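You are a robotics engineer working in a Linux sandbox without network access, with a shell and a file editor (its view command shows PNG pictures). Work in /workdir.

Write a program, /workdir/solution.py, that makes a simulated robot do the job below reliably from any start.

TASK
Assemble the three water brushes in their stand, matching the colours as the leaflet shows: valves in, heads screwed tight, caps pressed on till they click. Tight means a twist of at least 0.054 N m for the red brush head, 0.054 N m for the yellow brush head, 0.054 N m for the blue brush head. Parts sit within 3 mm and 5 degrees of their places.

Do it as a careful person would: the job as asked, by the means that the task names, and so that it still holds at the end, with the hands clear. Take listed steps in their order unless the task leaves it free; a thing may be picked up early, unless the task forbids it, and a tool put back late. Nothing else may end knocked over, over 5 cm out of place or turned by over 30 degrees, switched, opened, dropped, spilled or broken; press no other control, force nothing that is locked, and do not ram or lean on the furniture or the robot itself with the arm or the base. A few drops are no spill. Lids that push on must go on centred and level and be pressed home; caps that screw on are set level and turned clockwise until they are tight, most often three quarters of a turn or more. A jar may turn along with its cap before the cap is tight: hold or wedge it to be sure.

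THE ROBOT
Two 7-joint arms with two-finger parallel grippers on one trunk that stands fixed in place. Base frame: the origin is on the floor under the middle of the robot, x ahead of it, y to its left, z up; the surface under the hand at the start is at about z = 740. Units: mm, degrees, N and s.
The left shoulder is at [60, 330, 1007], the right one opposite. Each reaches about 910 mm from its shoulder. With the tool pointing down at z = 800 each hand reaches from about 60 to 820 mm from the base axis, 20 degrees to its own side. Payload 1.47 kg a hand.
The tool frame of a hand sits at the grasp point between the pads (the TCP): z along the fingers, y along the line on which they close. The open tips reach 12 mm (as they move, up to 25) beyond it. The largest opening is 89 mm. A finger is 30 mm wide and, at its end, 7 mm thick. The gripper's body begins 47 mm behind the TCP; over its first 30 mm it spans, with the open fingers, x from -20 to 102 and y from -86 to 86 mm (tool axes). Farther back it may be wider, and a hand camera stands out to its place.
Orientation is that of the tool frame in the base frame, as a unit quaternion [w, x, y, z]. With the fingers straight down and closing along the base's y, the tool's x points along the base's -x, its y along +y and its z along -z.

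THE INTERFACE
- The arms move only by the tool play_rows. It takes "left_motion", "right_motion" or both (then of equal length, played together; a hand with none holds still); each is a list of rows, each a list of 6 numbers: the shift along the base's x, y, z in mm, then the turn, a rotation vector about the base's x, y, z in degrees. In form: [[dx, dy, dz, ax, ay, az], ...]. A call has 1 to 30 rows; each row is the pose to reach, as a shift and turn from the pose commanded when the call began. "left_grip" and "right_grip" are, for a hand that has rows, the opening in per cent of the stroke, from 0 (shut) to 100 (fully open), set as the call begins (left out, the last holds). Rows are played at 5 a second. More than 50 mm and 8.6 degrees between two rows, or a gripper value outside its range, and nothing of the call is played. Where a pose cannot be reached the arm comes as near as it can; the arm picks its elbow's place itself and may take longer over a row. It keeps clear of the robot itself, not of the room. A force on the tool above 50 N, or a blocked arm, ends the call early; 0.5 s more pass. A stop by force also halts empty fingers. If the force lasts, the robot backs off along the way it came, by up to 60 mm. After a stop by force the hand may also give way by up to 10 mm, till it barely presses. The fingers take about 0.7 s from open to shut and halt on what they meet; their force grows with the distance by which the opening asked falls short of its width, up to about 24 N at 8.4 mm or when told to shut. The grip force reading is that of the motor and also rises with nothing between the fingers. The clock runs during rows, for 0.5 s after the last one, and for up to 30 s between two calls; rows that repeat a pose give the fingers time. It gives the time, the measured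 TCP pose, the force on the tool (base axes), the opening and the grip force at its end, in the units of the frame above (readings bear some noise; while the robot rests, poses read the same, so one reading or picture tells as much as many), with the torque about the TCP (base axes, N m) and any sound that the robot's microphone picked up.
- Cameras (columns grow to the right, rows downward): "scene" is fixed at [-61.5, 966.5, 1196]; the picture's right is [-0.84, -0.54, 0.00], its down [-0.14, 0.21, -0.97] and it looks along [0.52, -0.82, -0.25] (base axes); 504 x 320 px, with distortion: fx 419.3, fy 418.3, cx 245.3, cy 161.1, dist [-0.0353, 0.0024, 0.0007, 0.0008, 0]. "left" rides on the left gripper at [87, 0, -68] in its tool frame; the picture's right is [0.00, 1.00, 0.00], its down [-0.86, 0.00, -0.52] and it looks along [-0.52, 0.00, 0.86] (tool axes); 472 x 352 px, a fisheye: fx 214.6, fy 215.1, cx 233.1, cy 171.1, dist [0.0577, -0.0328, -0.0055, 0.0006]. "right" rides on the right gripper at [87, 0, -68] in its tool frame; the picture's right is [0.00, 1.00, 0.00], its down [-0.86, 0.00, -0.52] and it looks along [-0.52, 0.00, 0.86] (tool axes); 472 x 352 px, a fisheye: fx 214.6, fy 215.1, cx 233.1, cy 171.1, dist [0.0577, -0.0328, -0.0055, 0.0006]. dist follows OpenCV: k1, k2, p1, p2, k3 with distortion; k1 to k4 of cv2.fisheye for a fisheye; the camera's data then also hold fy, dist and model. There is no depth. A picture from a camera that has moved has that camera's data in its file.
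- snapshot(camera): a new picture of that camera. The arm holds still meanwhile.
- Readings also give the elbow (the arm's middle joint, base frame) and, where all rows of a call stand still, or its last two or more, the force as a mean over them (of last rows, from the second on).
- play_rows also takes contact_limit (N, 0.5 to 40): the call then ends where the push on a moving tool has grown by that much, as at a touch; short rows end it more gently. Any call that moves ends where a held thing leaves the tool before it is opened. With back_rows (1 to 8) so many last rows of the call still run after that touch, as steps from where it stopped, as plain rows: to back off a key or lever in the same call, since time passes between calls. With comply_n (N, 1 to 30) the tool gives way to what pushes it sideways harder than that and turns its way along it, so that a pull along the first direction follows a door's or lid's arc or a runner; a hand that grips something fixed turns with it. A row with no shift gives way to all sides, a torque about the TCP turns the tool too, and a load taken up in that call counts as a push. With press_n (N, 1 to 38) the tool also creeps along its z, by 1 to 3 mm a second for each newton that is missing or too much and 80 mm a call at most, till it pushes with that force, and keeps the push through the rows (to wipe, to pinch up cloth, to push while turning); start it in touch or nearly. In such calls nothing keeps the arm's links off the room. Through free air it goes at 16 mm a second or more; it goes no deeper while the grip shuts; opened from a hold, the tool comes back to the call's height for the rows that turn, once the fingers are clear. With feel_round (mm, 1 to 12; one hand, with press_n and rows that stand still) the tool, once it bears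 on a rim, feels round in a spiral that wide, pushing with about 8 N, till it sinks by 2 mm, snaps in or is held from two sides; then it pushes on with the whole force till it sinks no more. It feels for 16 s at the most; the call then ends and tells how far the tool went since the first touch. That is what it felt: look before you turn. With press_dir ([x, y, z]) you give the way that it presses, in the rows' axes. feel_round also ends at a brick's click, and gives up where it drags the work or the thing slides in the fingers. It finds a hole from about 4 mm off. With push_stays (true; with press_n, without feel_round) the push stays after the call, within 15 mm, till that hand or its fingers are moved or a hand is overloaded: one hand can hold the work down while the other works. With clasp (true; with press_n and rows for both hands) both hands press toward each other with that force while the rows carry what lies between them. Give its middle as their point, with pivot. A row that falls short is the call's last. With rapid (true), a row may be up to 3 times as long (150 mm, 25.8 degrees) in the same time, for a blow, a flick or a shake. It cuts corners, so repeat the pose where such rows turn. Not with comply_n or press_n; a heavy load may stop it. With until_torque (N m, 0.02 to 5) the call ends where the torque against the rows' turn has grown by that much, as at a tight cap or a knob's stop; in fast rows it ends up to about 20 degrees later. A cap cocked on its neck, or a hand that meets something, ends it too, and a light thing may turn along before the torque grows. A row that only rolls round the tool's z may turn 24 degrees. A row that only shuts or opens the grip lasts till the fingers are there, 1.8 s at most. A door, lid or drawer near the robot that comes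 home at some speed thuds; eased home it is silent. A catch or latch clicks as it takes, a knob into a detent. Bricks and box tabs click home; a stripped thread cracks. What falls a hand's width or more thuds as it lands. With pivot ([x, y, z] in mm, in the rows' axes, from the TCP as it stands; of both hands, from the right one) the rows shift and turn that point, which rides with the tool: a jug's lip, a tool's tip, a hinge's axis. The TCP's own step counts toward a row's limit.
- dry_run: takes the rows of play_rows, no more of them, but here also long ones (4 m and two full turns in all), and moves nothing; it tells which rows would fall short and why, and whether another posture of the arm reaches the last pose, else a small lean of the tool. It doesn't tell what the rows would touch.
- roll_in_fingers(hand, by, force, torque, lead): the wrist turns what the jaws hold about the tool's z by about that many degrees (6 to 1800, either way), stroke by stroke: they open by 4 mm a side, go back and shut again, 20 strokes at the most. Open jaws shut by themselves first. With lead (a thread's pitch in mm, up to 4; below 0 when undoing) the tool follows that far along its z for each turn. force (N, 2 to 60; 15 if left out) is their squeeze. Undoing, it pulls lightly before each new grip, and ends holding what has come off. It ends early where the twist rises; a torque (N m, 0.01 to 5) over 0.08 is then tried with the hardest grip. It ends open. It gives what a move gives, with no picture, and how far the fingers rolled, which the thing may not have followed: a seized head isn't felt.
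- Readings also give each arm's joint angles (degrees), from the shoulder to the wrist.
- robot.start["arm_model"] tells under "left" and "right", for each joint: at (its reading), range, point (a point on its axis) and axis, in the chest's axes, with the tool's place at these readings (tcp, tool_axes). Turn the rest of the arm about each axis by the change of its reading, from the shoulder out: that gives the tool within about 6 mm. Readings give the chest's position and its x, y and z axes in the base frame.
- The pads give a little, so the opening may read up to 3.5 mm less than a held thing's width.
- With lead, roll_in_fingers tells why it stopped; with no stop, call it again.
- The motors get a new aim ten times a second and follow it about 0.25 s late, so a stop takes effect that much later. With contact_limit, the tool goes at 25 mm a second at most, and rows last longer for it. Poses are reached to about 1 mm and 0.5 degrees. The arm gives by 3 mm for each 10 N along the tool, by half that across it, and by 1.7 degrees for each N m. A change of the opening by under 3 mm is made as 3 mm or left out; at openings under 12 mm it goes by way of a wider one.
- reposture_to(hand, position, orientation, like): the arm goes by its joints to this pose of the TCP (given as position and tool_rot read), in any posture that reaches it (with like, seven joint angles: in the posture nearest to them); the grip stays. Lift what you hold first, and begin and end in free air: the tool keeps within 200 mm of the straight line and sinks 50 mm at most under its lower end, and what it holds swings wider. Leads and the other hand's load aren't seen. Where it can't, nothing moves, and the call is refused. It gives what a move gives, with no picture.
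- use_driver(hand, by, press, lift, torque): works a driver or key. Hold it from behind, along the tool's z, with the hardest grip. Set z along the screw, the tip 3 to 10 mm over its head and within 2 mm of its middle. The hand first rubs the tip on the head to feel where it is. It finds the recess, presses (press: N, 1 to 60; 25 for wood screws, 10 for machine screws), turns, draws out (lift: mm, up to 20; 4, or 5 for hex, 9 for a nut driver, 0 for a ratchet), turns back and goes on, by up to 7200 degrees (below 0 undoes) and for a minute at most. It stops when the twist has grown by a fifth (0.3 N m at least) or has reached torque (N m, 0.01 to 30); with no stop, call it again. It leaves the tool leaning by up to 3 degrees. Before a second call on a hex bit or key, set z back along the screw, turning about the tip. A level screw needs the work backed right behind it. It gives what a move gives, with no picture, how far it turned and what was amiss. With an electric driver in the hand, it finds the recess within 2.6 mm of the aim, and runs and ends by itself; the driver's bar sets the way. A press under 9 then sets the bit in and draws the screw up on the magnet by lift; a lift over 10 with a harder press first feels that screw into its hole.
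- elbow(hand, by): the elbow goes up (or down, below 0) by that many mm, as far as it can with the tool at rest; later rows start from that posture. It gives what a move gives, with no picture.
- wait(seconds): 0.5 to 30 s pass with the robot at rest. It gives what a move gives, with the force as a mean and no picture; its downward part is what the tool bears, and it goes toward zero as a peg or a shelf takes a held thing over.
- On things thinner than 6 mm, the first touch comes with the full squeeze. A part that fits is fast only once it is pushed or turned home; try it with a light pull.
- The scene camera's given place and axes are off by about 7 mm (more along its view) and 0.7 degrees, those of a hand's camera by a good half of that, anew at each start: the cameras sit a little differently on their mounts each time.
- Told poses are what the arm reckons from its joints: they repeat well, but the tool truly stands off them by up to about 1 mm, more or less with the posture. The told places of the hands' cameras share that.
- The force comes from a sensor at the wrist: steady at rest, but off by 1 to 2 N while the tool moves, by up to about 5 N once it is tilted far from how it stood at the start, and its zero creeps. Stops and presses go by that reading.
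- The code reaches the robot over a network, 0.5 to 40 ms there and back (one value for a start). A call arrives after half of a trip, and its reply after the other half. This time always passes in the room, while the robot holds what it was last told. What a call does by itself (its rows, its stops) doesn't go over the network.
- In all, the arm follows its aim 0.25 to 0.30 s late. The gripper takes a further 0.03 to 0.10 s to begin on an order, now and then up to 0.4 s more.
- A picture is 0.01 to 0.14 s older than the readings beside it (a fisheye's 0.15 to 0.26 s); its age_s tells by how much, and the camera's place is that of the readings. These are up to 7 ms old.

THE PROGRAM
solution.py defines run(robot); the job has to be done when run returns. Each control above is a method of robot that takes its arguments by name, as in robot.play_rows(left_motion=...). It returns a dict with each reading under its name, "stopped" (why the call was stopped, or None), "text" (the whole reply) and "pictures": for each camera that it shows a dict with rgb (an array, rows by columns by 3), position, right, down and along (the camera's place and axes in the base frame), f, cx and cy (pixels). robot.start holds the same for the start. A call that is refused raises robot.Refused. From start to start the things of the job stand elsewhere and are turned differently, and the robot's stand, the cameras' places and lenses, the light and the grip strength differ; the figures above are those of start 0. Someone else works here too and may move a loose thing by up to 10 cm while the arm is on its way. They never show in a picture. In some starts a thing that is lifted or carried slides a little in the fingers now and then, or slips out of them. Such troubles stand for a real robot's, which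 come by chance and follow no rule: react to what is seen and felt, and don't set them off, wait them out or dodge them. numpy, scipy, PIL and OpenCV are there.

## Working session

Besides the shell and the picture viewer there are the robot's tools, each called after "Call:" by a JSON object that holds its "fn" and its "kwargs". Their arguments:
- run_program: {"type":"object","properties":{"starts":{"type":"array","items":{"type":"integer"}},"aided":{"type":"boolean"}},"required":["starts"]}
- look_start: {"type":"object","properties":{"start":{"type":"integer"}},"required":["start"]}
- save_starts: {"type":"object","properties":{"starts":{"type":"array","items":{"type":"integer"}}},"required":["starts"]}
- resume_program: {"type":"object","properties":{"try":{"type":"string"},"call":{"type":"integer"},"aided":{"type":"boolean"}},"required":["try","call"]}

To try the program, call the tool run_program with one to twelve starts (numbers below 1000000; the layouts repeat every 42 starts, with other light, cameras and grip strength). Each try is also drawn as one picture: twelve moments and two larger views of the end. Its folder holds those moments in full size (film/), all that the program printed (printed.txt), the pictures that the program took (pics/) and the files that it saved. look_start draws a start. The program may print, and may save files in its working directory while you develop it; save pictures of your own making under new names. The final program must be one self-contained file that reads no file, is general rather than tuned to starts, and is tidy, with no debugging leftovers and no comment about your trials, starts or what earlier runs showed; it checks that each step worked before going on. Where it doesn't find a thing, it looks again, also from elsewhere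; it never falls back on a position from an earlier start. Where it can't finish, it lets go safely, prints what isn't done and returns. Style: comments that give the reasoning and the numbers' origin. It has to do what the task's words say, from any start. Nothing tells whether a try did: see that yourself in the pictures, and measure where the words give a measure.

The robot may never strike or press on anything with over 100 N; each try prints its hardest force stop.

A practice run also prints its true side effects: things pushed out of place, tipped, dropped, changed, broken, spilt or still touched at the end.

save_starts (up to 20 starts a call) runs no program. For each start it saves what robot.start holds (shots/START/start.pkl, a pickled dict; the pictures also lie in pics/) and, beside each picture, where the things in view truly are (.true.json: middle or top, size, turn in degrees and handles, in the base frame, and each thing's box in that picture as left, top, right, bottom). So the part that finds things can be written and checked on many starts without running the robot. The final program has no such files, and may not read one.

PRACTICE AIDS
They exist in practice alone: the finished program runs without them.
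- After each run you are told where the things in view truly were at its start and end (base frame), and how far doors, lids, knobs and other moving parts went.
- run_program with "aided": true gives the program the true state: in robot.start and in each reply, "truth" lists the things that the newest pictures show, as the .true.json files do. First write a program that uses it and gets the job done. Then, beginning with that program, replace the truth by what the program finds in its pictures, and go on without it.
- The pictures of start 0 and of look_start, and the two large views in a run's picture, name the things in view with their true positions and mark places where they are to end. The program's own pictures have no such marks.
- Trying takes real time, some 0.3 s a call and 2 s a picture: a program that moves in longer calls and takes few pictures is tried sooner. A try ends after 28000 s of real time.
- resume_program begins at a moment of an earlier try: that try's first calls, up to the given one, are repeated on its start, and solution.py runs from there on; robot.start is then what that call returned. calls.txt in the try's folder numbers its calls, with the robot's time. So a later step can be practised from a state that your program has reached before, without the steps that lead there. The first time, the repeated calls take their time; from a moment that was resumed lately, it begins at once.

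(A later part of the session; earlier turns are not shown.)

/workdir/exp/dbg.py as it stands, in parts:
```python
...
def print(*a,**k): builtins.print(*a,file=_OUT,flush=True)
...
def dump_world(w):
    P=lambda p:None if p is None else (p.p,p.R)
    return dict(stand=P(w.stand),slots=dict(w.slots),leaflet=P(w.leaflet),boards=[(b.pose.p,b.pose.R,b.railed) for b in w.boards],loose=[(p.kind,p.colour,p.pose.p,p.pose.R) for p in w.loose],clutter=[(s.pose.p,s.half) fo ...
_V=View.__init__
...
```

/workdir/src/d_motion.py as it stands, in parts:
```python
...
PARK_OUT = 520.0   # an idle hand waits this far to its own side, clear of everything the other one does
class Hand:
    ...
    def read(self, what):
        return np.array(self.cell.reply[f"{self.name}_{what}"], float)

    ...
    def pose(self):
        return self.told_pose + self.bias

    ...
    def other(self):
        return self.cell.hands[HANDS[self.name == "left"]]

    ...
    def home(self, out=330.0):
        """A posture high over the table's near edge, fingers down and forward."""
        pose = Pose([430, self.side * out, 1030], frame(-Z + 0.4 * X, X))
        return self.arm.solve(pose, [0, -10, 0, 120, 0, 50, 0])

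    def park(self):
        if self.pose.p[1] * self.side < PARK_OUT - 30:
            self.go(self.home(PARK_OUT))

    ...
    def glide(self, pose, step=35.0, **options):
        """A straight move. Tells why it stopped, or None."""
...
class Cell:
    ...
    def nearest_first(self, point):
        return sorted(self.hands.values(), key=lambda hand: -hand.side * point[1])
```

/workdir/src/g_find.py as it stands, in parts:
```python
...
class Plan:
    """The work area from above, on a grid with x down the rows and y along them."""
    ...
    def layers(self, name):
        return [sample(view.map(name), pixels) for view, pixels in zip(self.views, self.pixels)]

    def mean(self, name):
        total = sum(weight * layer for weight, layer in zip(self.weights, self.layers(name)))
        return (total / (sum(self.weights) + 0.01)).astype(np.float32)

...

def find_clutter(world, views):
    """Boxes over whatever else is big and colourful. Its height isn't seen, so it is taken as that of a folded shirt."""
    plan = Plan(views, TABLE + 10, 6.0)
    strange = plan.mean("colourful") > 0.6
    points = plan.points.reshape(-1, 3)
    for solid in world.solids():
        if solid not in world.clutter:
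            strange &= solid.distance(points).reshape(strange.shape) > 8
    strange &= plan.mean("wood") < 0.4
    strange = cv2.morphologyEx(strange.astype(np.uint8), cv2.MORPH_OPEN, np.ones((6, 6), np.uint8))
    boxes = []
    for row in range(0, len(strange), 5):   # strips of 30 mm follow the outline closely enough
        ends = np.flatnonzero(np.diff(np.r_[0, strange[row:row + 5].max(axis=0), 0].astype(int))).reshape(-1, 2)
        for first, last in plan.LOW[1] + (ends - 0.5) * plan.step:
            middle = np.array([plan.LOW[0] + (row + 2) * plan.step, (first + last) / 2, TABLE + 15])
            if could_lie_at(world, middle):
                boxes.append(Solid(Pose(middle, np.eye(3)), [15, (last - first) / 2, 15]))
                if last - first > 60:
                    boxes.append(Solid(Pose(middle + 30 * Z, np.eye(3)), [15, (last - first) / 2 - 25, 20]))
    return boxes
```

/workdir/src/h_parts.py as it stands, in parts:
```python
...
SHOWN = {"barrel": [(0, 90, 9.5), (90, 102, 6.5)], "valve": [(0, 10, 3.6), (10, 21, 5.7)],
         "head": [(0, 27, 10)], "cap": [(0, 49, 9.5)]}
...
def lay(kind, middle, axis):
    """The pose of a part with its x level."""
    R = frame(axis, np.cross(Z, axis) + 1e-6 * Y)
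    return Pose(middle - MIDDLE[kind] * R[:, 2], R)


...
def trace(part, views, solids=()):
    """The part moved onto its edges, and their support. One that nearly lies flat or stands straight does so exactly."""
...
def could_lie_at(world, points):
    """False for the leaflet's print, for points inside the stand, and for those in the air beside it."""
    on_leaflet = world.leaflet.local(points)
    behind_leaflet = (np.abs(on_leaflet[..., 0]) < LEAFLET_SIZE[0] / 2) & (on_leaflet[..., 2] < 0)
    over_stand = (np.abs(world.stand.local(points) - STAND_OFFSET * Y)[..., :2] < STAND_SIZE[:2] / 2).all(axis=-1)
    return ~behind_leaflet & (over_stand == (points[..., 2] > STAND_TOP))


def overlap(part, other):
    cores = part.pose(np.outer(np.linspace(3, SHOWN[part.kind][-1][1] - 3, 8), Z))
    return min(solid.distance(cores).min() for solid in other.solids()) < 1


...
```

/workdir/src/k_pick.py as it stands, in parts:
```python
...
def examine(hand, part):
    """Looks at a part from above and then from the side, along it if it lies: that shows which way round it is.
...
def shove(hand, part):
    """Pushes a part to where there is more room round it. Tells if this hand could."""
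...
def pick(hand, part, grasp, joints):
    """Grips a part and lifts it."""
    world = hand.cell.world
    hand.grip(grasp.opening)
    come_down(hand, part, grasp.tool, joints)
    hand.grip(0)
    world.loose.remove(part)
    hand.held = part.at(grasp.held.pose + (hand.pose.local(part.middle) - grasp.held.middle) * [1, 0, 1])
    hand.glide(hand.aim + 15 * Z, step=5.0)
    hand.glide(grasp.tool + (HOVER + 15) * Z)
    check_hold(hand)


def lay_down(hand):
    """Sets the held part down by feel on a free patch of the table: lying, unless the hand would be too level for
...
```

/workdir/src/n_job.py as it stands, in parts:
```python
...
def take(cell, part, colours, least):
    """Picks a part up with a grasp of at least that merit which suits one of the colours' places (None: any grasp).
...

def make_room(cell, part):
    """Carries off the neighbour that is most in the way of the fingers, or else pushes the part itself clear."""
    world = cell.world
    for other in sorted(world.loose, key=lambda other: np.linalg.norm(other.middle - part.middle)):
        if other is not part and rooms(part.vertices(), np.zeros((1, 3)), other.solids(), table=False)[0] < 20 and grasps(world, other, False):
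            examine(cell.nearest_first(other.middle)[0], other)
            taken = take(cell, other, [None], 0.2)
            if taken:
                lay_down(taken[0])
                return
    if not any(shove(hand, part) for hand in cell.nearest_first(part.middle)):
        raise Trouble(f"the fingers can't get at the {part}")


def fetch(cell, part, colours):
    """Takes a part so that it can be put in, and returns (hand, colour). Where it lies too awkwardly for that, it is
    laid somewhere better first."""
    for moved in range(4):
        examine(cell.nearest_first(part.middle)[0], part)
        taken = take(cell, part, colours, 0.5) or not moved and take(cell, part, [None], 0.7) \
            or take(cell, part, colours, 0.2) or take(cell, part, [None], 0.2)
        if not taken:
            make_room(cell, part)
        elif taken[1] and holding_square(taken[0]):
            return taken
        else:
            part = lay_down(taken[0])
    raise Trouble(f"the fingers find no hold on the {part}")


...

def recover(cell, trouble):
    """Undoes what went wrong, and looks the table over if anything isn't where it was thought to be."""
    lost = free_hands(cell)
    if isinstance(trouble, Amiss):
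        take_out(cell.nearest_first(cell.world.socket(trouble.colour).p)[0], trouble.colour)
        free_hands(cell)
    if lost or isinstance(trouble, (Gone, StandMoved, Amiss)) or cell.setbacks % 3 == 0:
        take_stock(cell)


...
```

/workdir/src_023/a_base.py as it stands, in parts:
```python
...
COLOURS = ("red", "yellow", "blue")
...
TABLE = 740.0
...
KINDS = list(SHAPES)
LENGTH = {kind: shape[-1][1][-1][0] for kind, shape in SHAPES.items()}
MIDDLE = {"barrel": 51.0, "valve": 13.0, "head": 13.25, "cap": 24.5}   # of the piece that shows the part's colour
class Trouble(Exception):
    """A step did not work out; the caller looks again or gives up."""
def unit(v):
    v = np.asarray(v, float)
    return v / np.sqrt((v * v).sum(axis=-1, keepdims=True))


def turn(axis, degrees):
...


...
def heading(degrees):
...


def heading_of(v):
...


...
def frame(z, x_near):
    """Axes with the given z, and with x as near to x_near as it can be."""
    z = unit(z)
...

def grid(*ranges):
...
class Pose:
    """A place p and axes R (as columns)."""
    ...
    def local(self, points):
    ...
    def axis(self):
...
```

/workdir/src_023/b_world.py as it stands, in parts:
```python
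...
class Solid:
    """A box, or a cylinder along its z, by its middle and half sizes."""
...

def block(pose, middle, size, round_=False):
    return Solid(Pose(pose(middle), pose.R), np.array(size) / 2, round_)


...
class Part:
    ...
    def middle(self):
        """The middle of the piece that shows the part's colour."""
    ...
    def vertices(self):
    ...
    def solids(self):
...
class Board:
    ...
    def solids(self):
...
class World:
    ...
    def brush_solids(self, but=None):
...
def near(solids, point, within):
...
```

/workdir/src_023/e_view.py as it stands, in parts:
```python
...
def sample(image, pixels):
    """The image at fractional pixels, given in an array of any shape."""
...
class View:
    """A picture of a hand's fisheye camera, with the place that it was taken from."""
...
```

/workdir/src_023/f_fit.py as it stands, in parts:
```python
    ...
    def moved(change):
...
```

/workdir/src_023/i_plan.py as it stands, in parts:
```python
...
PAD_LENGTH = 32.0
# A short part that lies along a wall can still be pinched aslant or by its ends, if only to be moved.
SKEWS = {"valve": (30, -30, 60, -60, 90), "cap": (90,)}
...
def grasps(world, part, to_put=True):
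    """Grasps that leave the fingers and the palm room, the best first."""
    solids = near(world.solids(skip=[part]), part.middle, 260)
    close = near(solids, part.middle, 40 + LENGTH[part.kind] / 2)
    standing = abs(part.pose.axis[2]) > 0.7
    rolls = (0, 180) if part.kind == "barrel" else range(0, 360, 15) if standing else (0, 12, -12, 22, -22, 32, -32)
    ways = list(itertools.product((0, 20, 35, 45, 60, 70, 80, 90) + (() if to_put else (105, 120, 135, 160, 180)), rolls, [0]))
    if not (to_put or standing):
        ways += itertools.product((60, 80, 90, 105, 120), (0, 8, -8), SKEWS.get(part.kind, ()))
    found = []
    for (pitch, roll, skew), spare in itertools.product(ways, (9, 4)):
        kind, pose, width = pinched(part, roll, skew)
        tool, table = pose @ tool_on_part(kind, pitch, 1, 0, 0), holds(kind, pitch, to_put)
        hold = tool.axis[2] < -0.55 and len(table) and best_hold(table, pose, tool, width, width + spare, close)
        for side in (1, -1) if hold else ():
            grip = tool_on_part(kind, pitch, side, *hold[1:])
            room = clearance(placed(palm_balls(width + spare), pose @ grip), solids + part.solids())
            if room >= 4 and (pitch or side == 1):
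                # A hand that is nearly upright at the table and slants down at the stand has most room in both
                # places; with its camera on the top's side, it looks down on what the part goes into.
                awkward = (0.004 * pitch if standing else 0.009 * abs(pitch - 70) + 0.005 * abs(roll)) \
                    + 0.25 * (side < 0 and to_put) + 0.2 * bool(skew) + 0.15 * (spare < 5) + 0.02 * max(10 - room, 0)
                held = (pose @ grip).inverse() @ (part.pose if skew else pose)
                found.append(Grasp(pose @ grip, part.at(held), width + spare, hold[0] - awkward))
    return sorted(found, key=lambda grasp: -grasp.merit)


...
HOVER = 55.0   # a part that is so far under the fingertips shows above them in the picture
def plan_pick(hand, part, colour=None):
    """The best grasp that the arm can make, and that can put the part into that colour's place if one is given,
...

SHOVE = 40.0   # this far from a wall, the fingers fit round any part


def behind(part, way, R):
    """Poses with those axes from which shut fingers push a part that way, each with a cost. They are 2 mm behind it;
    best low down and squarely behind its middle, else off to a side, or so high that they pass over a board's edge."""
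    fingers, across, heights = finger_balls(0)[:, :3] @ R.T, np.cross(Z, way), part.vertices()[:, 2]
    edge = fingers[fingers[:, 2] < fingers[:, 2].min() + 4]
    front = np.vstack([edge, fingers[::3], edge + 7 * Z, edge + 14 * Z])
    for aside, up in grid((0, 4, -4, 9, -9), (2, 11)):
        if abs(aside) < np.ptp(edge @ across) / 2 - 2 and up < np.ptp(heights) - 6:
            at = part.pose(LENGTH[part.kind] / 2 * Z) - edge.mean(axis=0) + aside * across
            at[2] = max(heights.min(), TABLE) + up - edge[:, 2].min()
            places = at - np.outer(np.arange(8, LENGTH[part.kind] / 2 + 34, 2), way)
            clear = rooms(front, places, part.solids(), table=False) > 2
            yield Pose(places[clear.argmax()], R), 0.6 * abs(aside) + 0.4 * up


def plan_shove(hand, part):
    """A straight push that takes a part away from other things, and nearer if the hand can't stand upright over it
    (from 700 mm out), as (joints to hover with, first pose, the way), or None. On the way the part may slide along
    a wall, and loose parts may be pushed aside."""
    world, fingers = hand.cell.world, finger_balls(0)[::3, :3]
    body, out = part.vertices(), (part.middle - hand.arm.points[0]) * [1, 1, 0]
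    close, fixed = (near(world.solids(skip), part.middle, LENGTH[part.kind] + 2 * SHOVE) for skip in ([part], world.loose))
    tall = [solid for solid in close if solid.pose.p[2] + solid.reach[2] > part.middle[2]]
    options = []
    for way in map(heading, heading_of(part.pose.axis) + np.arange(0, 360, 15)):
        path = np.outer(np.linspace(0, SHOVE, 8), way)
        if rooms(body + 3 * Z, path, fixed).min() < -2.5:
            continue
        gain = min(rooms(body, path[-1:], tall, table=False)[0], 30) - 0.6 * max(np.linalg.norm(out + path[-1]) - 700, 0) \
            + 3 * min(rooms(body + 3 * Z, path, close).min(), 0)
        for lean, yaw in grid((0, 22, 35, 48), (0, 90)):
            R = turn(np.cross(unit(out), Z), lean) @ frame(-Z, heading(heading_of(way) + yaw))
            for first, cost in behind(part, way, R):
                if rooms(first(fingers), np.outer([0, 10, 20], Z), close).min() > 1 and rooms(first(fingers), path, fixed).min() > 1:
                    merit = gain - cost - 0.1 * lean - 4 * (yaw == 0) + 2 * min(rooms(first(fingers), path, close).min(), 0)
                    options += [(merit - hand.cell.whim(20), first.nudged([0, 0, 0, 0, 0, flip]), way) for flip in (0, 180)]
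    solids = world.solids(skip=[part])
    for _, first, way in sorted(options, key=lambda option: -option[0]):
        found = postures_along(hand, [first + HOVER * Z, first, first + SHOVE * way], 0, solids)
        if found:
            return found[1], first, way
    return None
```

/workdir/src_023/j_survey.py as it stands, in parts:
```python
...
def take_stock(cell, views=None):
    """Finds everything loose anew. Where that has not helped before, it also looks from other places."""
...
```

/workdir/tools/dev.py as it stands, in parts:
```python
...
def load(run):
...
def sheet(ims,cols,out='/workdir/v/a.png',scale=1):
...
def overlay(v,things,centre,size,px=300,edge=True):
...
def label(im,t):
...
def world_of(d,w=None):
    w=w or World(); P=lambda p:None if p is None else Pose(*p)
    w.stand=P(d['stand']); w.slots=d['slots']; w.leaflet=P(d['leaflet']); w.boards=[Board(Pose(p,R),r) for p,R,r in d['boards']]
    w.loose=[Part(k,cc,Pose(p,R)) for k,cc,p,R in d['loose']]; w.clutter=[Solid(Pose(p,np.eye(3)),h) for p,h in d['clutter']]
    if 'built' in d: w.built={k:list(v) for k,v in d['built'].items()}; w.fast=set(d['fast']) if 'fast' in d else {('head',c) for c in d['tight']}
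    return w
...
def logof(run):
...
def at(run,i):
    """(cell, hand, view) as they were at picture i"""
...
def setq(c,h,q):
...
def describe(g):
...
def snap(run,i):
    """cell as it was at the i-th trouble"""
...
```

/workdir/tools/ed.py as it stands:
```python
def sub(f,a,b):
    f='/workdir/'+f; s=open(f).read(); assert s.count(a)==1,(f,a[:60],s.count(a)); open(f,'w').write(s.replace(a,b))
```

View /workdir/v/a.png

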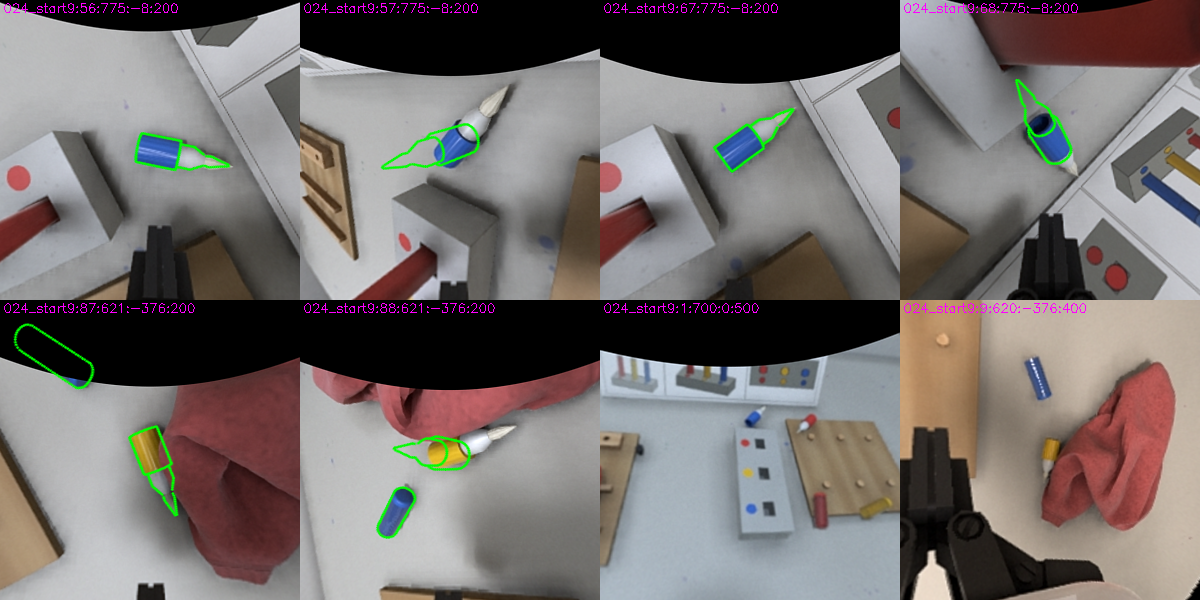

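```bash
cd /workdir && export OMP_NUM_THREADS=1 && ls shots | tr '\n' ' '; cat > exp/q2.py <<'E'
import json,glob,collections
names=collections.defaultdict(list)
for f in glob.glob('/workdir/shots/*/pics/*.true.json'):
    d=json.load(open(f)); s=int(f.split('/')[3])
    for t in (d if isinstance(d,list) else d.get('things',[])):
        names[t['name']].append((s,t.get('centre') or t.get('top'),t.get('size')))
for k,v in names.items(): print(k,len({x[0] for x in v}),v[0][1:])
E
python exp/q2.py; cat > exp/q3.py <<'E'
exec(open('/workdir/tools/dev.py').read())
for i in (14,67):
  c=snap('024_start9',1); w=c.world
  e=logof('024_start9')[i]; world_of(e['world'],w)
  print(i,w.built)
  part=[p for p in w.loose if str(p)=='blue head'][0]; print(part.middle,part.pose.axis)
  for flip in (0,1):
    if flip: part.pose=lay('head',part.middle,-part.pose.axis)
    for h in c.hands.values():
        setq(c,h.other,h.other.home(PARK_OUT)); setq(c,h,h.home())
        t=time.time(); r=plan_pick(h,part,None); s=plan_shove(h,part); print(h.name,len(grasps(w,part,False)),r and describe(r[0]),s and s[2],round(time.time()-t,1))
E
python exp/q3.py
```

```text
0 1 10 11 12 13 14 15 16 17 18 19 2 20 21 22 23 24 25 26 27 28 29 3 30 31 32 33 34 35 36 37 38 39 4 40 41 42 43 48 5 51 54 6 7 8 84 85 9 90 water brush stand 50 ([532.0, -1.0, 758.0], [176.0, 72.0, 36.0])
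red water brush barrel 50 ([606.0, 168.0, 768.0], [20.0, 15.0, 102.0])
flow valve 50 ([680.0, 125.0, 751.0], [12.0, 12.0, 22.0])
yellow water brush barrel 50 ([606.0, 292.0, 768.0], [20.0, 15.0, 102.0])
blue water brush barrel 50 ([606.0, 230.0, 768.0], [20.0, 15.0, 102.0])
red brush head 50 ([642.0, -354.0, 750.0], [20.0, 20.0, 58.0])
red brush cap 50 ([663.0, -300.0, 759.0], [20.0, 20.0, 49.0])
yellow brush head 50 ([555.0, -221.0, 759.0], [20.0, 20.0, 60.0])
yellow brush cap 50 ([670.0, -127.0, 758.0], [20.0, 20.0, 49.0])
blue brush head 50 ([452.0, -331.0, 750.0], [20.0, 20.0, 63.0])
blue brush cap 50 ([648.0, -216.0, 759.0], [20.0, 20.0, 49.0])
water brush parts board 45 ([635.0, 230.0, 751.0], [200.0, 200.0, 23.0])
red painting shirt 18 ([562.0, -587.0, 762.0], None)
water brush leaflet 2 ([876.0, 48.0, 873.0], [420.0, 193.0, 265.0])
the fingers can't get at the blue head 843.0
14 {'red': [], 'yellow': [], 'blue': []}
[779.25 -11.77 749.68] [ 0.75 -0.66  0.  ]
left 52 pitch 120 side 1 tip [ 0. 20.] open 29.0 merit 0.75 tilt 30 [-0.32  0.95  0.  ] 3.0
right 52 pitch 90 side 1 tip [-1.5 14. ] open 24.0 merit 0.47 tilt 22 [-0.19 -0.98  0.  ] 2.9
left 60 pitch 70 side -1 tip [-1.5  8. ] open 29.0 merit 1.26 tilt 20 [-0.07  1.    0.  ] 2.9
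right 60 pitch 80 side -1 tip [-1.5 10. ] open 29.0 merit 0.98 tilt 16 [ 0.32 -0.95  0.  ] 2.7
the fingers can't get at the blue head 843.0
67 {'red': ['barrel', 'valve', 'head'], 'yellow': ['barrel', 'valve'], 'blue': ['barrel', 'valve']}
[769.6   -3.16 749.16] [0.99 0.11 0.  ]
left 3 None None 3.7
right 3 None None 3.2
left 2 None None 1.0
right 2 None None 1.1
```

```bash
cd /workdir && export OMP_NUM_THREADS=1 && grep -n -A14 "EXAMINE valve" runs/024_start29/trace.txt | cut -c1-260 | sed -n 30,62p; grep -h "PICK valve" -A4 runs/02[0-4]_*/trace.txt | grep "PICK\|picked" | paste - - | awk '{print $6,$8,$NF, $(NF-3)}' | sort | awk '$3<9.5||$3>12' | tr '\n' ';'
```

```text
135-  pic 41 survey t=391.9
136-  pic 42 survey t=394.9
--
142:EXAMINE valve left t=413.6 [658. 317. 755.]
143-  pic 47 examine t=432.6
144-  pic 48 examine t=437.6
145-   examined valve [657.8 317.8 754.4] [0.99 0.11 0.  ] err [-0.2 -0.4 -0.6] tilt 90/90
146-PICK valve left t=437.6 pitch 80 side 1 tip [-0.75  3.  ] open 20.4 merit 1.00 tilt 10
147-  pic 49 pick t=445.1
148-     come_down fit 0.93 [645.1 316.2 754.1]
149-   picked w 11.6
150-LAY valve t=453.2
151-     touch lay_down lim 2 at [425.8 200.2 769.1] short [0.2 0.2 5.6] F [-0.4 -0.7  0.9] w 11.6
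152:EXAMINE valve left t=469.5 [420. 200. 746.]
153-  pic 50 examine t=476.5
154-  pic 51 examine t=480.4
155-   examined valve [420.2 200.1 745.9] [-1.  0. -0.] err [ 0.2  0.1 -0.1] tilt 90/90
156-PICK valve left t=480.4 pitch 90 side 1 tip [-3. 26.] open 20.4 merit 0.97 tilt 0
157-  pic 52 pick t=488.4
158-     come_down fit 1.00 [433.2 199.8 745.7]
159-   picked w 11.6
160-PUT valve yellow t=496.3
161-  pic 53 put t=508.8
162-     held 0.89 [ 0.   0.2 -0.5] 0.3 err [-0.4 -0.2 -1.4] tilt 0/0
163-     sight_brush fit 0.89 [574.1  89.7 776. ]
164-     brush 0.72 [575.1  89.9 850. ]
165-  pic 54 put t=514.1
166-     held 0.98 [ 0.  -0.3 -0.3] 0.9 err [ 0.3 -0.3 -1.1] tilt 1/0
--
179:EXAMINE valve right t=539.1 [ 825. -155.  754.]
180-  pic 56 examine t=548.3
181-  pic 57 examine t=554.6
182-  snap 3 t=554.6 the valve isn't where it seemed to be
  11.5    picked w 11.5	;0 1 12.1 0;0 1 12.1 0;0 1 12.1 0;0 1 12.1 0;0 1 12.1 0;0 1 45 merit;76 1 12.3 30;80 1 12.5 37;85 -1 20.8 10;90 -1 0 merit;90 1 12.1 0;90 1 22.1 0;90 1 23 merit;90 1 32 merit;left pitch 0 merit;left pitch 0 merit;left pitch 0 merit;left pitch 0 merit;left pitch 0 merit;left pitch 0 merit;left pitch 0 merit;left pitch 0 merit;left pitch 0 merit;left pitch 0 merit;left pitch 0 merit;left pitch 0 merit;left pitch 0 merit;left pitch 0 merit;left pitch 0 merit;left pitch 0 merit;left pitch 0 merit;left pitch 0 merit;left pitch 0 merit;left pitch 0 merit;left pitch 0 merit;left pitch 0 merit;left pitch 0 merit;left pitch 0 merit;left pitch 0 merit;left pitch 0 merit;left pitch 0 merit;left pitch 0 merit;left pitch 0 merit;left pitch 0 merit;left pitch 0 merit;left pitch 0 merit;left pitch 0 merit;left pitch 0 merit;left pitch 0 merit;left pitch 0 merit;left pitch 0 merit;left pitch 0 merit;left pitch 0 merit;left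 pitch 0 merit;left pitch 0 merit;left pitch 0 merit;left pitch 0 merit;left pitch 0 merit;left pitch 0 merit;left pitch 0 merit;left pitch 0 merit;left pitch 0 merit;left pitch 0 merit;left pitch 0 merit;left pitch 0 merit;left pitch 0 merit;left pitch 0 merit;left pitch 0 merit;left pitch 0 merit;left pitch 0 merit;left pitch 0 merit;left pitch 0 merit;left pitch 0 merit;left pitch 0 merit;left pitch 0 merit;left pitch 0 merit;left pitch 15 merit;left pitch 20 merit;left pitch 20 merit;left pitch 20 merit;left pitch 20 merit;left pitch 20 merit;left pitch 20 merit;left pitch 20 merit;left pitch 20 merit;left pitch 20 merit;left pitch 20 merit;left pitch 20 merit;left pitch 20 merit;left pitch 20 merit;left pitch 21 merit;left pitch 35 merit;left pitch 44 merit;left pitch 56 merit;right pitch 0 merit;
```

```bash
cd /workdir && export OMP_NUM_THREADS=1 && sed -n 17p runs/024_start29/trace.txt | cut -c1-500; sed -n 85,128p runs/024_start29/trace.txt | cut -c1-260; cat > exp/q4.py <<'E'
import glob,re
for f in sorted(glob.glob('/workdir/runs/0[12]*_start*/trace.txt')):
    L=open(f).read().split('\n')
    for i,l in enumerate(L):
        if l.startswith('PICK valve') or 'PICK' in l and 'cap' in l:
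            for j in range(i+1,min(i+8,len(L))):
                if 'picked w' in L[j]:
                    w=float(L[j].split()[-1])
                    if 'valve' in l and not 10.5<w<12.3 or 'cap' in l and w>22:
                        print(f.split('/')[3],l[l.index('PICK'):][:100],w,'|',' | '.join(x.strip()[:50] for x in L[j+1:j+4]))
                    break
E
python exp/q4.py
```

```text
  pic 13 calib t=78.5
   home [574.5 109.4 827.3]
     touch feel_in lim 3 at [574.4 109.4 826.4] short [-0.1 -0.   4.2] F [-1.1 -0.5  1.3] w 20.0
   in True
PRESS barrel yellow t=274.2
  pic 31 get_over t=280.8
     sight_brush fit 0.94 [573.8  88.2 776. ]
     brush 0.47 [574.  89. 850.]
   over left [573.8  88.2 874.3] lean 0 [('barrel', [574.0, 89.0, 799.0], 0)]
     touch press lim 2 at [574.1  88.2 873.9] short [ 0.3 -0.   4.7] F [-0.3 -0.7  0.3] w 0.0
     touch press lim 6 at [574.3  88.  874. ] short [ 0.5 -0.2 14.8] F [-0.1 -0.7  0.6] w 0.0
EXAMINE valve left t=291.6 [651. 252. 762.]
  pic 32 examine t=297.1
  pic 33 examine t=300.5
   examined valve [651.5 251.9 761.5] [-0. -0.  1.] err [-0.5 -0.1 -0.5] tilt 0/0
PICK valve left t=300.5 pitch 0 side 1 tip [-3. 11.] open 20.4 merit 1.10 tilt 0
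  pic 34 pick t=308.2
     come_down fit 0.95 [651.1 251.6 748.7]
   picked w 12.0
PUT valve red t=317.7
  pic 35 put t=320.6
     held 0.99 [-0.   0.4  0. ] 1.1 err [-0.9 -0.2 -0.8] tilt 1/0
     sight_brush fit 0.95 [574.   88.7 776. ]
     brush 0.71 [629.7  88.2 850. ]
  pic 36 put t=326.2
     held 0.97 [-0.   0.2 -0.1] 0.6 err [-0.3 -0.5 -0.6] tilt 1/1
     sight_brush fit 0.96 [574.   88.8 776. ]
     brush 0.66 [629.9  88.1 849.9]
   home [632.6  87.3 875.7]
     touch feel_in lim 3 at [633.2  87.5 875. ] short [0.6 0.2 4.3] F [-0.5 -0.8  0.8] w 12.0
   in True
PRESS valve red t=334.1
  pic 37 get_over t=337.3
     sight_brush fit 0.97 [574.4  88.5 776. ]
     brush 0.73 [630.8  88.4 850. ]
   over left [630.4  88.  886.3] lean 0 [('barrel', [630.0, 89.0, 799.0], 0), ('valve', [631.0, 88.0, 851.0], 0)]
     touch press lim 2 at [631.1  88.1 885.7] short [0.7 0.1 4.5] F [-0.5 -0.7  0.7] w 0.0
     touch press lim 6 at [630.8  88.5 885.7] short [ 0.4  0.5 14.5] F [-0.1 -0.7  1.3] w 0.0
EXAMINE valve left t=347.5 [783. 376. 751.]
  pic 38 examine t=352.7
  pic 39 examine t=359.0
   examined valve [783.7 378.6 748.3] [ 0.83 -0.19 -0.52] err [ 0.1 -0.   0.3] tilt 121/122
PICK valve left t=365.8 pitch 134 side 1 tip [ 5.25 23.99] open 26 merit 0.63 tilt 15
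  pic 40 pick t=375.1
     come_down fit 0.81 [773.2 381.1 754.9]
020_start1 PICK valve left t=593.9 pitch 80 side 1 tip [-6. 26.] open 20.4 merit 0.93 tilt 37 12.5 | PUT valve blue t=611.6 | pic 79 put t=618.2 | held 0.44 [ 0.  -0.8  0.5] 0.6 err [-2.9  1.4 -0.9
021_start35 PICK valve left t=454.3 pitch 90 side 1 tip [-3. 11.] open 31 merit 0.70 tilt 0 22.1 | LAY valve t=471.0 | touch lay_down lim 2 at [422.2 188.5 766.8] short  | EXAMINE valve left t=482.6 [420. 200. 746.]
021_start5 PICK valve left t=604.1 pitch 76 side 1 tip [3.  5.5] open 30 merit 0.77 tilt 30 12.3 | LAY valve t=620.8 | touch lay_down lim 2 at [422.3 201.8 772. ] short  | EXAMINE valve left t=635.3 [420. 200. 746.]
021_start8 PICK valve left t=512.7 pitch 85 side -1 tip [-1.5  5. ] open 30 merit 0.80 tilt 10 20.8 | LAY valve t=530.6 | touch lay_down lim 2 at [425.9 193.2 768.8] short  | EXAMINE valve left t=543.0 [420. 200. 746.]
023_start19 PICK red cap right t=1362.5 pitch 90 side 1 tip [-8.35 24.5 ] open 58 merit 0.93 tilt 0 48.9 | LAY red cap t=1380.7 | touch lay_down lim 2 at [ 420.3 -160.8  767.9] sho | EXAMINE red cap right t=1394.9 [ 420. -160.  750.]
023_start19 PICK blue cap left t=1478.4 pitch 90 side 1 tip [-4.59 24.5 ] open 58 merit 0.72 tilt 15 48.9 | LAY blue cap t=1494.1 | snap 10 t=1494.1 the left hand finds no clear way | touch lay_down lim 2 at [379.9 208.6 770.5] short 
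024_start29 PICK valve left t=365.8 pitch 134 side 1 tip [ 5.25 23.99] open 26 merit 0.63 tilt 15 14.0 | LAY valve t=384.5 | > reposture_to 386.9 stopped (left hand): the held | snap 2 t=386.9 the left hand was held up on its wa
```

```bash
cd /workdir && export OMP_NUM_THREADS=1 && cat > exp/q5.py <<'E'
exec(open('/workdir/tools/dev.py').read())
c,h,v=at('024_start29',40); w=c.world
part=min([p for p in w.loose if p.kind=='valve'],key=lambda p:np.linalg.norm(p.middle-[783,378,748]))
print(part.middle,part.pose.axis)
b=[b for b in w.boards if b.railed][0]; print(b.pose.local(part.middle),part.pose.axis@b.pose.R)
for tp in (True,False):
    G=grasps(w,part,tp); print(len(G))
    for g in G[:14]: print('  ',describe(g))
for sk in ((90,),()):
    SKEWS['valve']=sk; G=grasps(w,part,False); print(sk,len(G),[describe(g) for g in G[:4]])
setq(c,h,h.home()); print(plan_shove(h,part))
ims=[overlay(at('024_start29',i)[2],[part],part.middle,90,300) for i in (38,39,40)]
sheet(ims,3)
E
python exp/q5.py
```

```text
[783.73 378.6  748.3 ] [ 0.83 -0.19 -0.52]
[107.69  82.12  -0.7 ] [ 0.81 -0.28 -0.52]
0
79
   pitch 70 side -1 tip [1.5 0. ] open 20.4 merit 0.81 tilt 53
   pitch 121 side 1 tip [ 0.52 24.86] open 26 merit 0.75 tilt 0
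   pitch 121 side -1 tip [ 0.52 24.86] open 26 merit 0.75 tilt 0
   pitch 70 side -1 tip [1.5 1. ] open 15.4 merit 0.74 tilt 53
   pitch 113 side 1 tip [ 1.8  24.08] open 26 merit 0.72 tilt 10
   pitch 113 side -1 tip [ 1.8  24.08] open 26 merit 0.72 tilt 10
   pitch 125 side 1 tip [ 2.64 23.93] open 26 merit 0.68 tilt 8
   pitch 125 side -1 tip [ 2.64 23.93] open 26 merit 0.68 tilt 8
   pitch 117 side 1 tip [ 2.31 23.4 ] open 26 merit 0.67 tilt 8
   pitch 117 side -1 tip [ 2.31 23.4 ] open 26 merit 0.67 tilt 8
   pitch 134 side 1 tip [ 5.25 23.99] open 26 merit 0.63 tilt 15
   pitch 134 side -1 tip [ 5.25 23.99] open 26 merit 0.63 tilt 15
   pitch 70 side -1 tip [1.5 5. ] open 15.4 merit 0.61 tilt 51
   pitch 121 side 1 tip [-0.12 25.26] open 21 merit 0.59 tilt 0
(90,) 29 ['pitch 70 side -1 tip [1.5 0. ] open 20.4 merit 0.81 tilt 53', 'pitch 70 side -1 tip [1.5 1. ] open 15.4 merit 0.74 tilt 53', 'pitch 70 side -1 tip [1.5 5. ] open 15.4 merit 0.61 tilt 51', 'pitch 120 side 1 tip [ 3. 28.] open 20.4 merit 0.58 tilt 2']
() 29 ['pitch 70 side -1 tip [1.5 0. ] open 20.4 merit 0.81 tilt 53', 'pitch 70 side -1 tip [1.5 1. ] open 15.4 merit 0.74 tilt 53', 'pitch 70 side -1 tip [1.5 5. ] open 15.4 merit 0.61 tilt 51', 'pitch 120 side 1 tip [ 3. 28.] open 20.4 merit 0.58 tilt 2']
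(array([ -28.04,   51.95,   35.21,   78.34,  -41.61,   38.89, -128.61]), <__main__.Pose object at 0x7fd691cad430>, array([-0.53,  0.85,  0.  ]))
```

View /workdir/v/a.png

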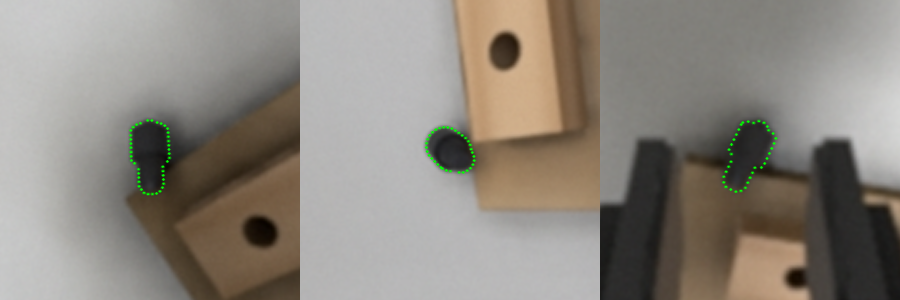

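```bash
cd /workdir && export OMP_NUM_THREADS=1 && cp -r src src_024 && cat > /tmp/e1.py <<'E'
exec(open('tools/ed.py').read())
# heap
sub('src/b_world.py','''def block(pose, middle, size, round_=False):''','''class Heap(Solid):
    """Something of unknown shape, by the cells of a plan that it covers. Its height isn't seen, so it is taken as that
    of a crumpled shirt: 25 mm at its edge, and 65 mm farther in."""

    def __init__(self, plan, covered):
        low, high = plan.points[covered].min(axis=0) * [1, 1, 0] + TABLE * Z, plan.points[covered].max(axis=0) * [1, 1, 0] + (TABLE + 65) * Z
        super().__init__(Pose((low + high) / 2, np.eye(3)), (high - low) / 2)
        outside, inside = (cv2.distanceTransform(cells.astype(np.uint8), cv2.DIST_L2, 5) for cells in (~covered, covered))
        self.corner, self.step, self.outside = plan.LOW, plan.step, (outside - inside) * plan.step

    def distance(self, points):
        outside = sample(self.outside, (points[:, :2] - self.corner)[:, ::-1] / self.step)
        above = points[:, 2] - TABLE - np.clip(25 - outside, 25, 65)
        return np.hypot(np.maximum(outside, 0), np.maximum(above, 0)) + np.minimum(np.maximum(outside, above), 0)


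def block(pose, middle, size, round_=False):''')
s=open('src/g_find.py').read()
i=s.index('def find_clutter')
s=s[:i]+'''def find_clutter(world, views):
    """Heaps of whatever else is big and colourful."""
    plan = Plan(views, TABLE + 10, 3.0)
    strange = (plan.mean("colourful") > 0.6) & (plan.mean("wood") < 0.4) & could_lie_at(world, plan.points)
    for solid in world.solids():
        if solid not in world.clutter:
            strange[strange] = solid.distance(plan.points[strange]) > 3
    wide = cv2.morphologyEx(strange.astype(np.uint8), cv2.MORPH_OPEN, cv2.getStructuringElement(cv2.MORPH_ELLIPSE, (13, 13)))
    count, labels = cv2.connectedComponents(wide)
    return [Heap(plan, labels == label) for label in range(1, count)]
'''
open('src/g_find.py','w').write(s)
# overlap
sub('src/h_parts.py','''def overlap(part, other):
    cores = part.pose(np.outer(np.linspace(3, SHOWN[part.kind][-1][1] - 3, 8), Z))
    return min(solid.distance(cores).min() for solid in other.solids()) < 1''','''def overlap(part, other):
    """Whether the coloured stretches of two parts are in one place. A head's white nose may well lie inside a cap."""
    cores = part.pose(np.outer(np.linspace(3, SHOWN[part.kind][-1][1] - 3, 8), Z))
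    return min(solid.distance(cores).min() for solid in other.solids()[:1 if other.kind == "head" else None]) < 1''')
sub('src/k_pick.py','''    hand.glide(hand.aim + 15 * Z, step=5.0)
    hand.glide(grasp.tool + (HOVER + 15) * Z)
''','''    if part.kind == "head" and near([other.solids()[0] for other in world.loose if other.kind == "cap"], part.pose(52 * Z), 0):
        # Lifted with its nose in a cap, it would fling that away.
        hand.glide(hand.aim + (Z - 28 * part.pose.axis), step=2.0, contact_limit=3)
    hand.glide(hand.aim + 15 * Z, step=5.0)
    hand.glide(grasp.tool + (HOVER + 15) * Z)
''')
# skews
sub('src/i_plan.py','''# A short part that lies along a wall can still be pinched aslant or by its ends, if only to be moved.''','''# A short part that lies along a wall can still be pinched by its ends, if only to be moved. Pinched aslant it may
# squirt out, so that is the last resort.''')
sub('src/i_plan.py','''+ 0.2 * bool(skew) + 0.15''','''+ {0: 0, 90: 0.2}.get(skew, 1) + 0.15''')
sub('src/n_job.py','''    if not any(shove(hand, part) for hand in cell.nearest_first(part.middle)):
        raise Trouble(f"the fingers can't get at the {part}")
''','''    if not any(shove(hand, part) for hand in cell.nearest_first(part.middle)):
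        taken = take(cell, part, [None], -1)
        if not taken:
            raise Trouble(f"the fingers can't get at the {part}")
        return lay_down(taken[0])
    return part
''')
sub('src/n_job.py','''                lay_down(taken[0])
                return
''','''                lay_down(taken[0])
                return part
''')
sub('src/n_job.py','''"""Carries off the neighbour that is most in the way of the fingers, or else pushes the part itself clear."""''','''"""Carries off the neighbour that is most in the way of the fingers, or else pushes the part itself clear, or
    else moves it with any hold at all. Returns the part as it lies then."""''')
sub('src/n_job.py','''            make_room(cell, part)
''','''            part = make_room(cell, part)
''')
# shove
sub('src/i_plan.py','''            at = part.pose(LENGTH[part.kind] / 2 * Z) - edge.mean(axis=0) + aside * across''','''            at = part.middle - edge.mean(axis=0) + aside * across''')
sub('src/i_plan.py','''np.arange(8, LENGTH[part.kind] / 2 + 34, 2), way)''','''np.arange(8, LENGTH[part.kind] - MIDDLE[part.kind] + 34, 2), way)''')
sub('src/i_plan.py','''        for lean, yaw in grid((0, 22, 35, 48), (0, 90)):
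            R = turn(np.cross(unit(out), Z), lean) @ frame(-Z, heading(heading_of(way) + yaw))''','''        for (lean, swing), yaw in itertools.product(LEANS, (0, 90)):
            R = turn(heading(heading_of(out) + swing - 90), lean) @ frame(-Z, heading(heading_of(way) + yaw))''')
sub('src/i_plan.py','''SHOVE = 40.0   # this far from a wall, the fingers fit round any part
''','''SHOVE = 40.0   # this far from a wall, the fingers fit round any part
# How far the fingers lean outward for reach, and how far that lean is swung aside to pass what stands before the part.
LEANS = [(0, 0), (22, 0), (35, 0), (48, 0), (35, 35), (35, -35), (48, 35), (48, -35)]
''')
E
python /tmp/e1.py
# dev hooks: clutter is now heaps
python - <<'E'
exec(open('/workdir/tools/ed.py').read())
sub('exp/dbg.py',"clutter=[(s.pose.p,s.half) for s in w.clutter]","clutter=[(np.packbits(s.outside<0),s.outside.shape,s.step) for s in w.clutter]")
sub('tools/dev.py',"w.clutter=[Solid(Pose(p,np.eye(3)),h) for p,h in d['clutter']]","w.clutter=[Solid(Pose(e[0],np.eye(3)),e[1]) if len(e)==2 else Heap(Plan([],TABLE+10,e[2]),np.unpackbits(e[0])[:e[1][0]*e[1][1]].reshape(e[1])>0) for e in d['clutter']]")
E
cat > exp/q6.py <<'E'
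exec(open('/workdir/tools/dev.py').read())
def survey_views(run,first=True):
    L=logof(run); idx=[i for i,e in enumerate(L) if e['tag']=='survey']
    j=next(i for i,e in enumerate(L) if e['tag']=='examine'); idx=[i for i in idx if i<j][-6:]
    c,_,_=at(run,j); V=[]
    for i in idx:
        e=L[i]; h=c.hands[e['cam']]; later=[x for x in L[j:] if x['cam']==e['cam']] or [x for x in L if x['cam']==e['cam']][-1:]
        h.mount=Pose(*later[0]['mount']); h.bias=later[0]['bias']; h.white=later[0]['white']; c.reply=e['read']; V.append(View(e['pic'],h))
    c.reply=L[j]['read']; return c,V
if __name__=='__main__':
  ims=[]
  for run in sys.argv[1:]:
    c,V=survey_views(run); w=c.world; t=time.time(); take_stock(c,V); print(run,round(time.time()-t,1),len(w.clutter),[f'{p} {p.middle.round()}' for p in w.loose if p.kind=='head'],len(w.loose))
    P=Plan(V,TABLE+10,2.0); im=np.clip(sum(wt[...,None]*l for wt,l in zip(P.weights,P.layers('rgb')))/(sum(P.weights)[...,None]+1e-6),0,255).astype(np.uint8).copy()
    for s in w.clutter:
        d=s.distance(P.points.reshape(-1,3)).reshape(im.shape[:2]); im[np.abs(d)<1.2]=(0,255,0)
    ims.append(label(im[::-1,::-1],run))
  sheet(ims,2)
E
python exp/q6.py 024_start9 024_start27 024_start15 024_start21
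```

```text
024_start9 20.7 1 ['blue head [779. -12. 750.]', 'red head [ 769. -121.  759.]', 'yellow head [ 621. -376.  749.]'] 12
024_start27 20.2 1 ['blue head [ 764. -169.  759.]', 'yellow head [ 787. -246.  759.]', 'red head [ 631. -215.  759.]'] 12
024_start15 19.0 1 ['blue head [ 579. -365.  751.]', 'red head [ 564. -308.  759.]', 'yellow head [ 668. -264.  759.]'] 12
024_start21 19.6 1 ['blue head [ 583. -141.  758.]', 'red head [ 506. -111.  749.]', 'yellow head [ 717. -162.  759.]'] 12
```

View /workdir/v/a.png

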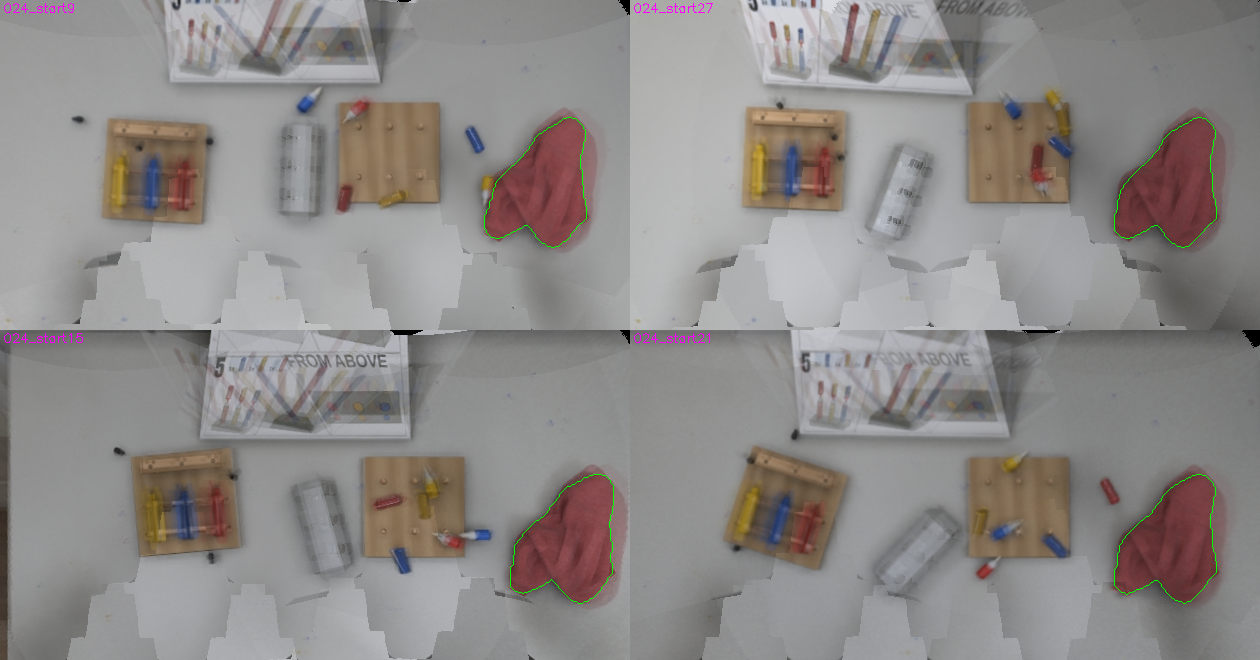

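```bash
cd /workdir && export OMP_NUM_THREADS=1 && cat > exp/q7.py <<'E'
__name__='x'
exec(open('/workdir/exp/q6.py').read())
c0,V=survey_views('024_start9'); take_stock(c0,V)
c=snap('024_start9',1); w=c.world; w.clutter=c0.world.clutter
for name in ('blue head','yellow head'):
  part=[p for p in w.loose if str(p)==name][0]; print(name,part.middle,part.pose.axis,w.clutter[0].distance(part.vertices()).min())
  for flip in (0,1):
    if flip: part.pose=lay('head',part.middle,-part.pose.axis)
    for h in c.hands.values():
        setq(c,h.other,h.other.home(PARK_OUT)); setq(c,h,h.home())
        t=time.time(); r=plan_pick(h,part,None); s=plan_shove(h,part); print(h.name,part.pose.axis,len(grasps(w,part,False)),r and describe(r[0]),s and (s[2],s[1].axis,s[1].R[:,1],s[1](25*Z)-part.middle),round(time.time()-t,1))
E
python exp/q7.py
```

```text
the fingers can't get at the blue head 843.0
blue head [769.26  -3.82 749.71] [ 0.99  0.11 -0.  ] 399.6285095214844
left [ 0.99  0.11 -0.  ] 5 None (array([-0.11,  0.99,  0.  ]), array([ 0.37, -0.64, -0.67]), array([-0.04, -0.73,  0.68]), array([ 18.73, -35.36,   0.97])) 5.3
right [ 0.99  0.11 -0.  ] 5 None (array([0.15, 0.99, 0.  ]), array([ 0.38,  0.64, -0.67]), array([ 0.01, -0.72, -0.69]), array([  7.48, -22.03,   0.77])) 11.2
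left [-0.99 -0.11  0.  ] 5 None None 1.3
right [-0.99 -0.11  0.  ] 5 None None 1.0
yellow head [ 620.78 -376.33  749.63] [-0.99  0.11 -0.  ] 4.105077743530273
left [-0.99  0.11 -0.  ] 0 None None 2.8
right [-0.99  0.11 -0.  ] 0 None (array([-0.81,  0.59,  0.  ]), array([ 0.37, -0.03, -0.93]), array([-0.75,  0.58, -0.32]), array([ 33.43, -13.33,  -3.16])) 2.9
left [ 0.99 -0.11  0.  ] 0 None None 3.2
right [ 0.99 -0.11  0.  ] 0 None (array([-0.81,  0.59,  0.  ]), array([ 0.37, -0.03, -0.93]), array([-0.75,  0.58, -0.32]), array([ 47.98, -23.92,  -3.16])) 3.7
```

```bash
cd /workdir && export OMP_NUM_THREADS=1 && cat > /tmp/e2.py <<'E'
exec(open('tools/ed.py').read())
sub('src/n_job.py','''def fetch(cell, part, colours):''','''def graspable(cell, part, least):
    plans = (plan_pick(hand, part) for hand in cell.nearest_first(part.middle))
    return any(plan and plan[0].merit >= least for plan in plans)


def walled_in(cell, part):
    """Whether a part can be had now, but no longer when its turn comes and the brushes stand before it."""
    world = cell.world
    built, world.built = world.built, dict.fromkeys(COLOURS, KINDS[:KINDS.index(part.kind) + 1])
    later = not near(world.brush_solids(), part.middle, 220) or graspable(cell, part, 0.4)
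    world.built = built
    return not later and graspable(cell, part, 0.4)


def clear_the_way(cell):
    """Lays parts that would be walled in somewhere better, while the stand is still empty."""
    for part in list(cell.world.loose):
        for hand in cell.hands.values():
            hand.park()
        if part.kind != "barrel" and walled_in(cell, part):
            examine(cell.nearest_first(part.middle)[0], part)
            taken = take(cell, part, [None], 0.2)
            if taken:
                lay_down(taken[0])


def fetch(cell, part, colours):''')
sub('src/n_job.py','''                recover(cell, trouble)
''','''                recover(cell, trouble)
            if not any(world.built.values()) and cell.setbacks < 2:
                clear_the_way(cell)
''')
E
python /tmp/e2.py; cat > exp/q8.py <<'E'
exec(open('/workdir/tools/dev.py').read())
runs={}
for d in sorted(glob.glob('/workdir/runs/02*_start*/log.pkl')): r=d.split('/')[3]; runs[int(r.split('start')[1])%42]=r
for k in sorted(runs)[int(sys.argv[1])::2]:
    run=runs[k]; L=logof(run); j=next((i for i,e in enumerate(L) if e['tag']=='examine'),None)
    if j is None: continue
    c,_,_=at(run,j); t=time.time()
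    for h in c.hands.values(): setq(c,h,h.home(PARK_OUT))
    r=[f'{p} {p.middle.round()}' for p in c.world.loose if p.kind!='barrel' and walled_in(c,p)]
    print(run,round(time.time()-t),r,flush=True)
E
(python exp/q8.py 0 > /tmp/a0 &  python exp/q8.py 1 > /tmp/a1; wait); cat /tmp/a0 /tmp/a1
```

```text
020_start0 4 []
020_start2 5 []
020_start4 6 []
021_start6 7 []
021_start8 3 []
021_start10 4 []
023_start12 5 []
023_start14 12 []
021_start16 6 []
024_start18 6 []
023_start20 4 []
023_start22 6 []
023_start24 2 []
024_start26 3 []
024_start28 10 []
024_start30 8 []
021_start35 2 []
021_start1 4 []
020_start3 7 []
021_start5 10 []
021_start7 5 []
024_start9 8 ['blue head [779. -12. 750.]']
021_start11 8 []
021_start13 8 []
024_start15 10 []
023_start17 5 []
023_start19 5 []
024_start21 4 []
024_start23 6 []
024_start25 3 []
024_start27 5 []
024_start29 2 []
024_start31 5 []
023_start39 3 []
```

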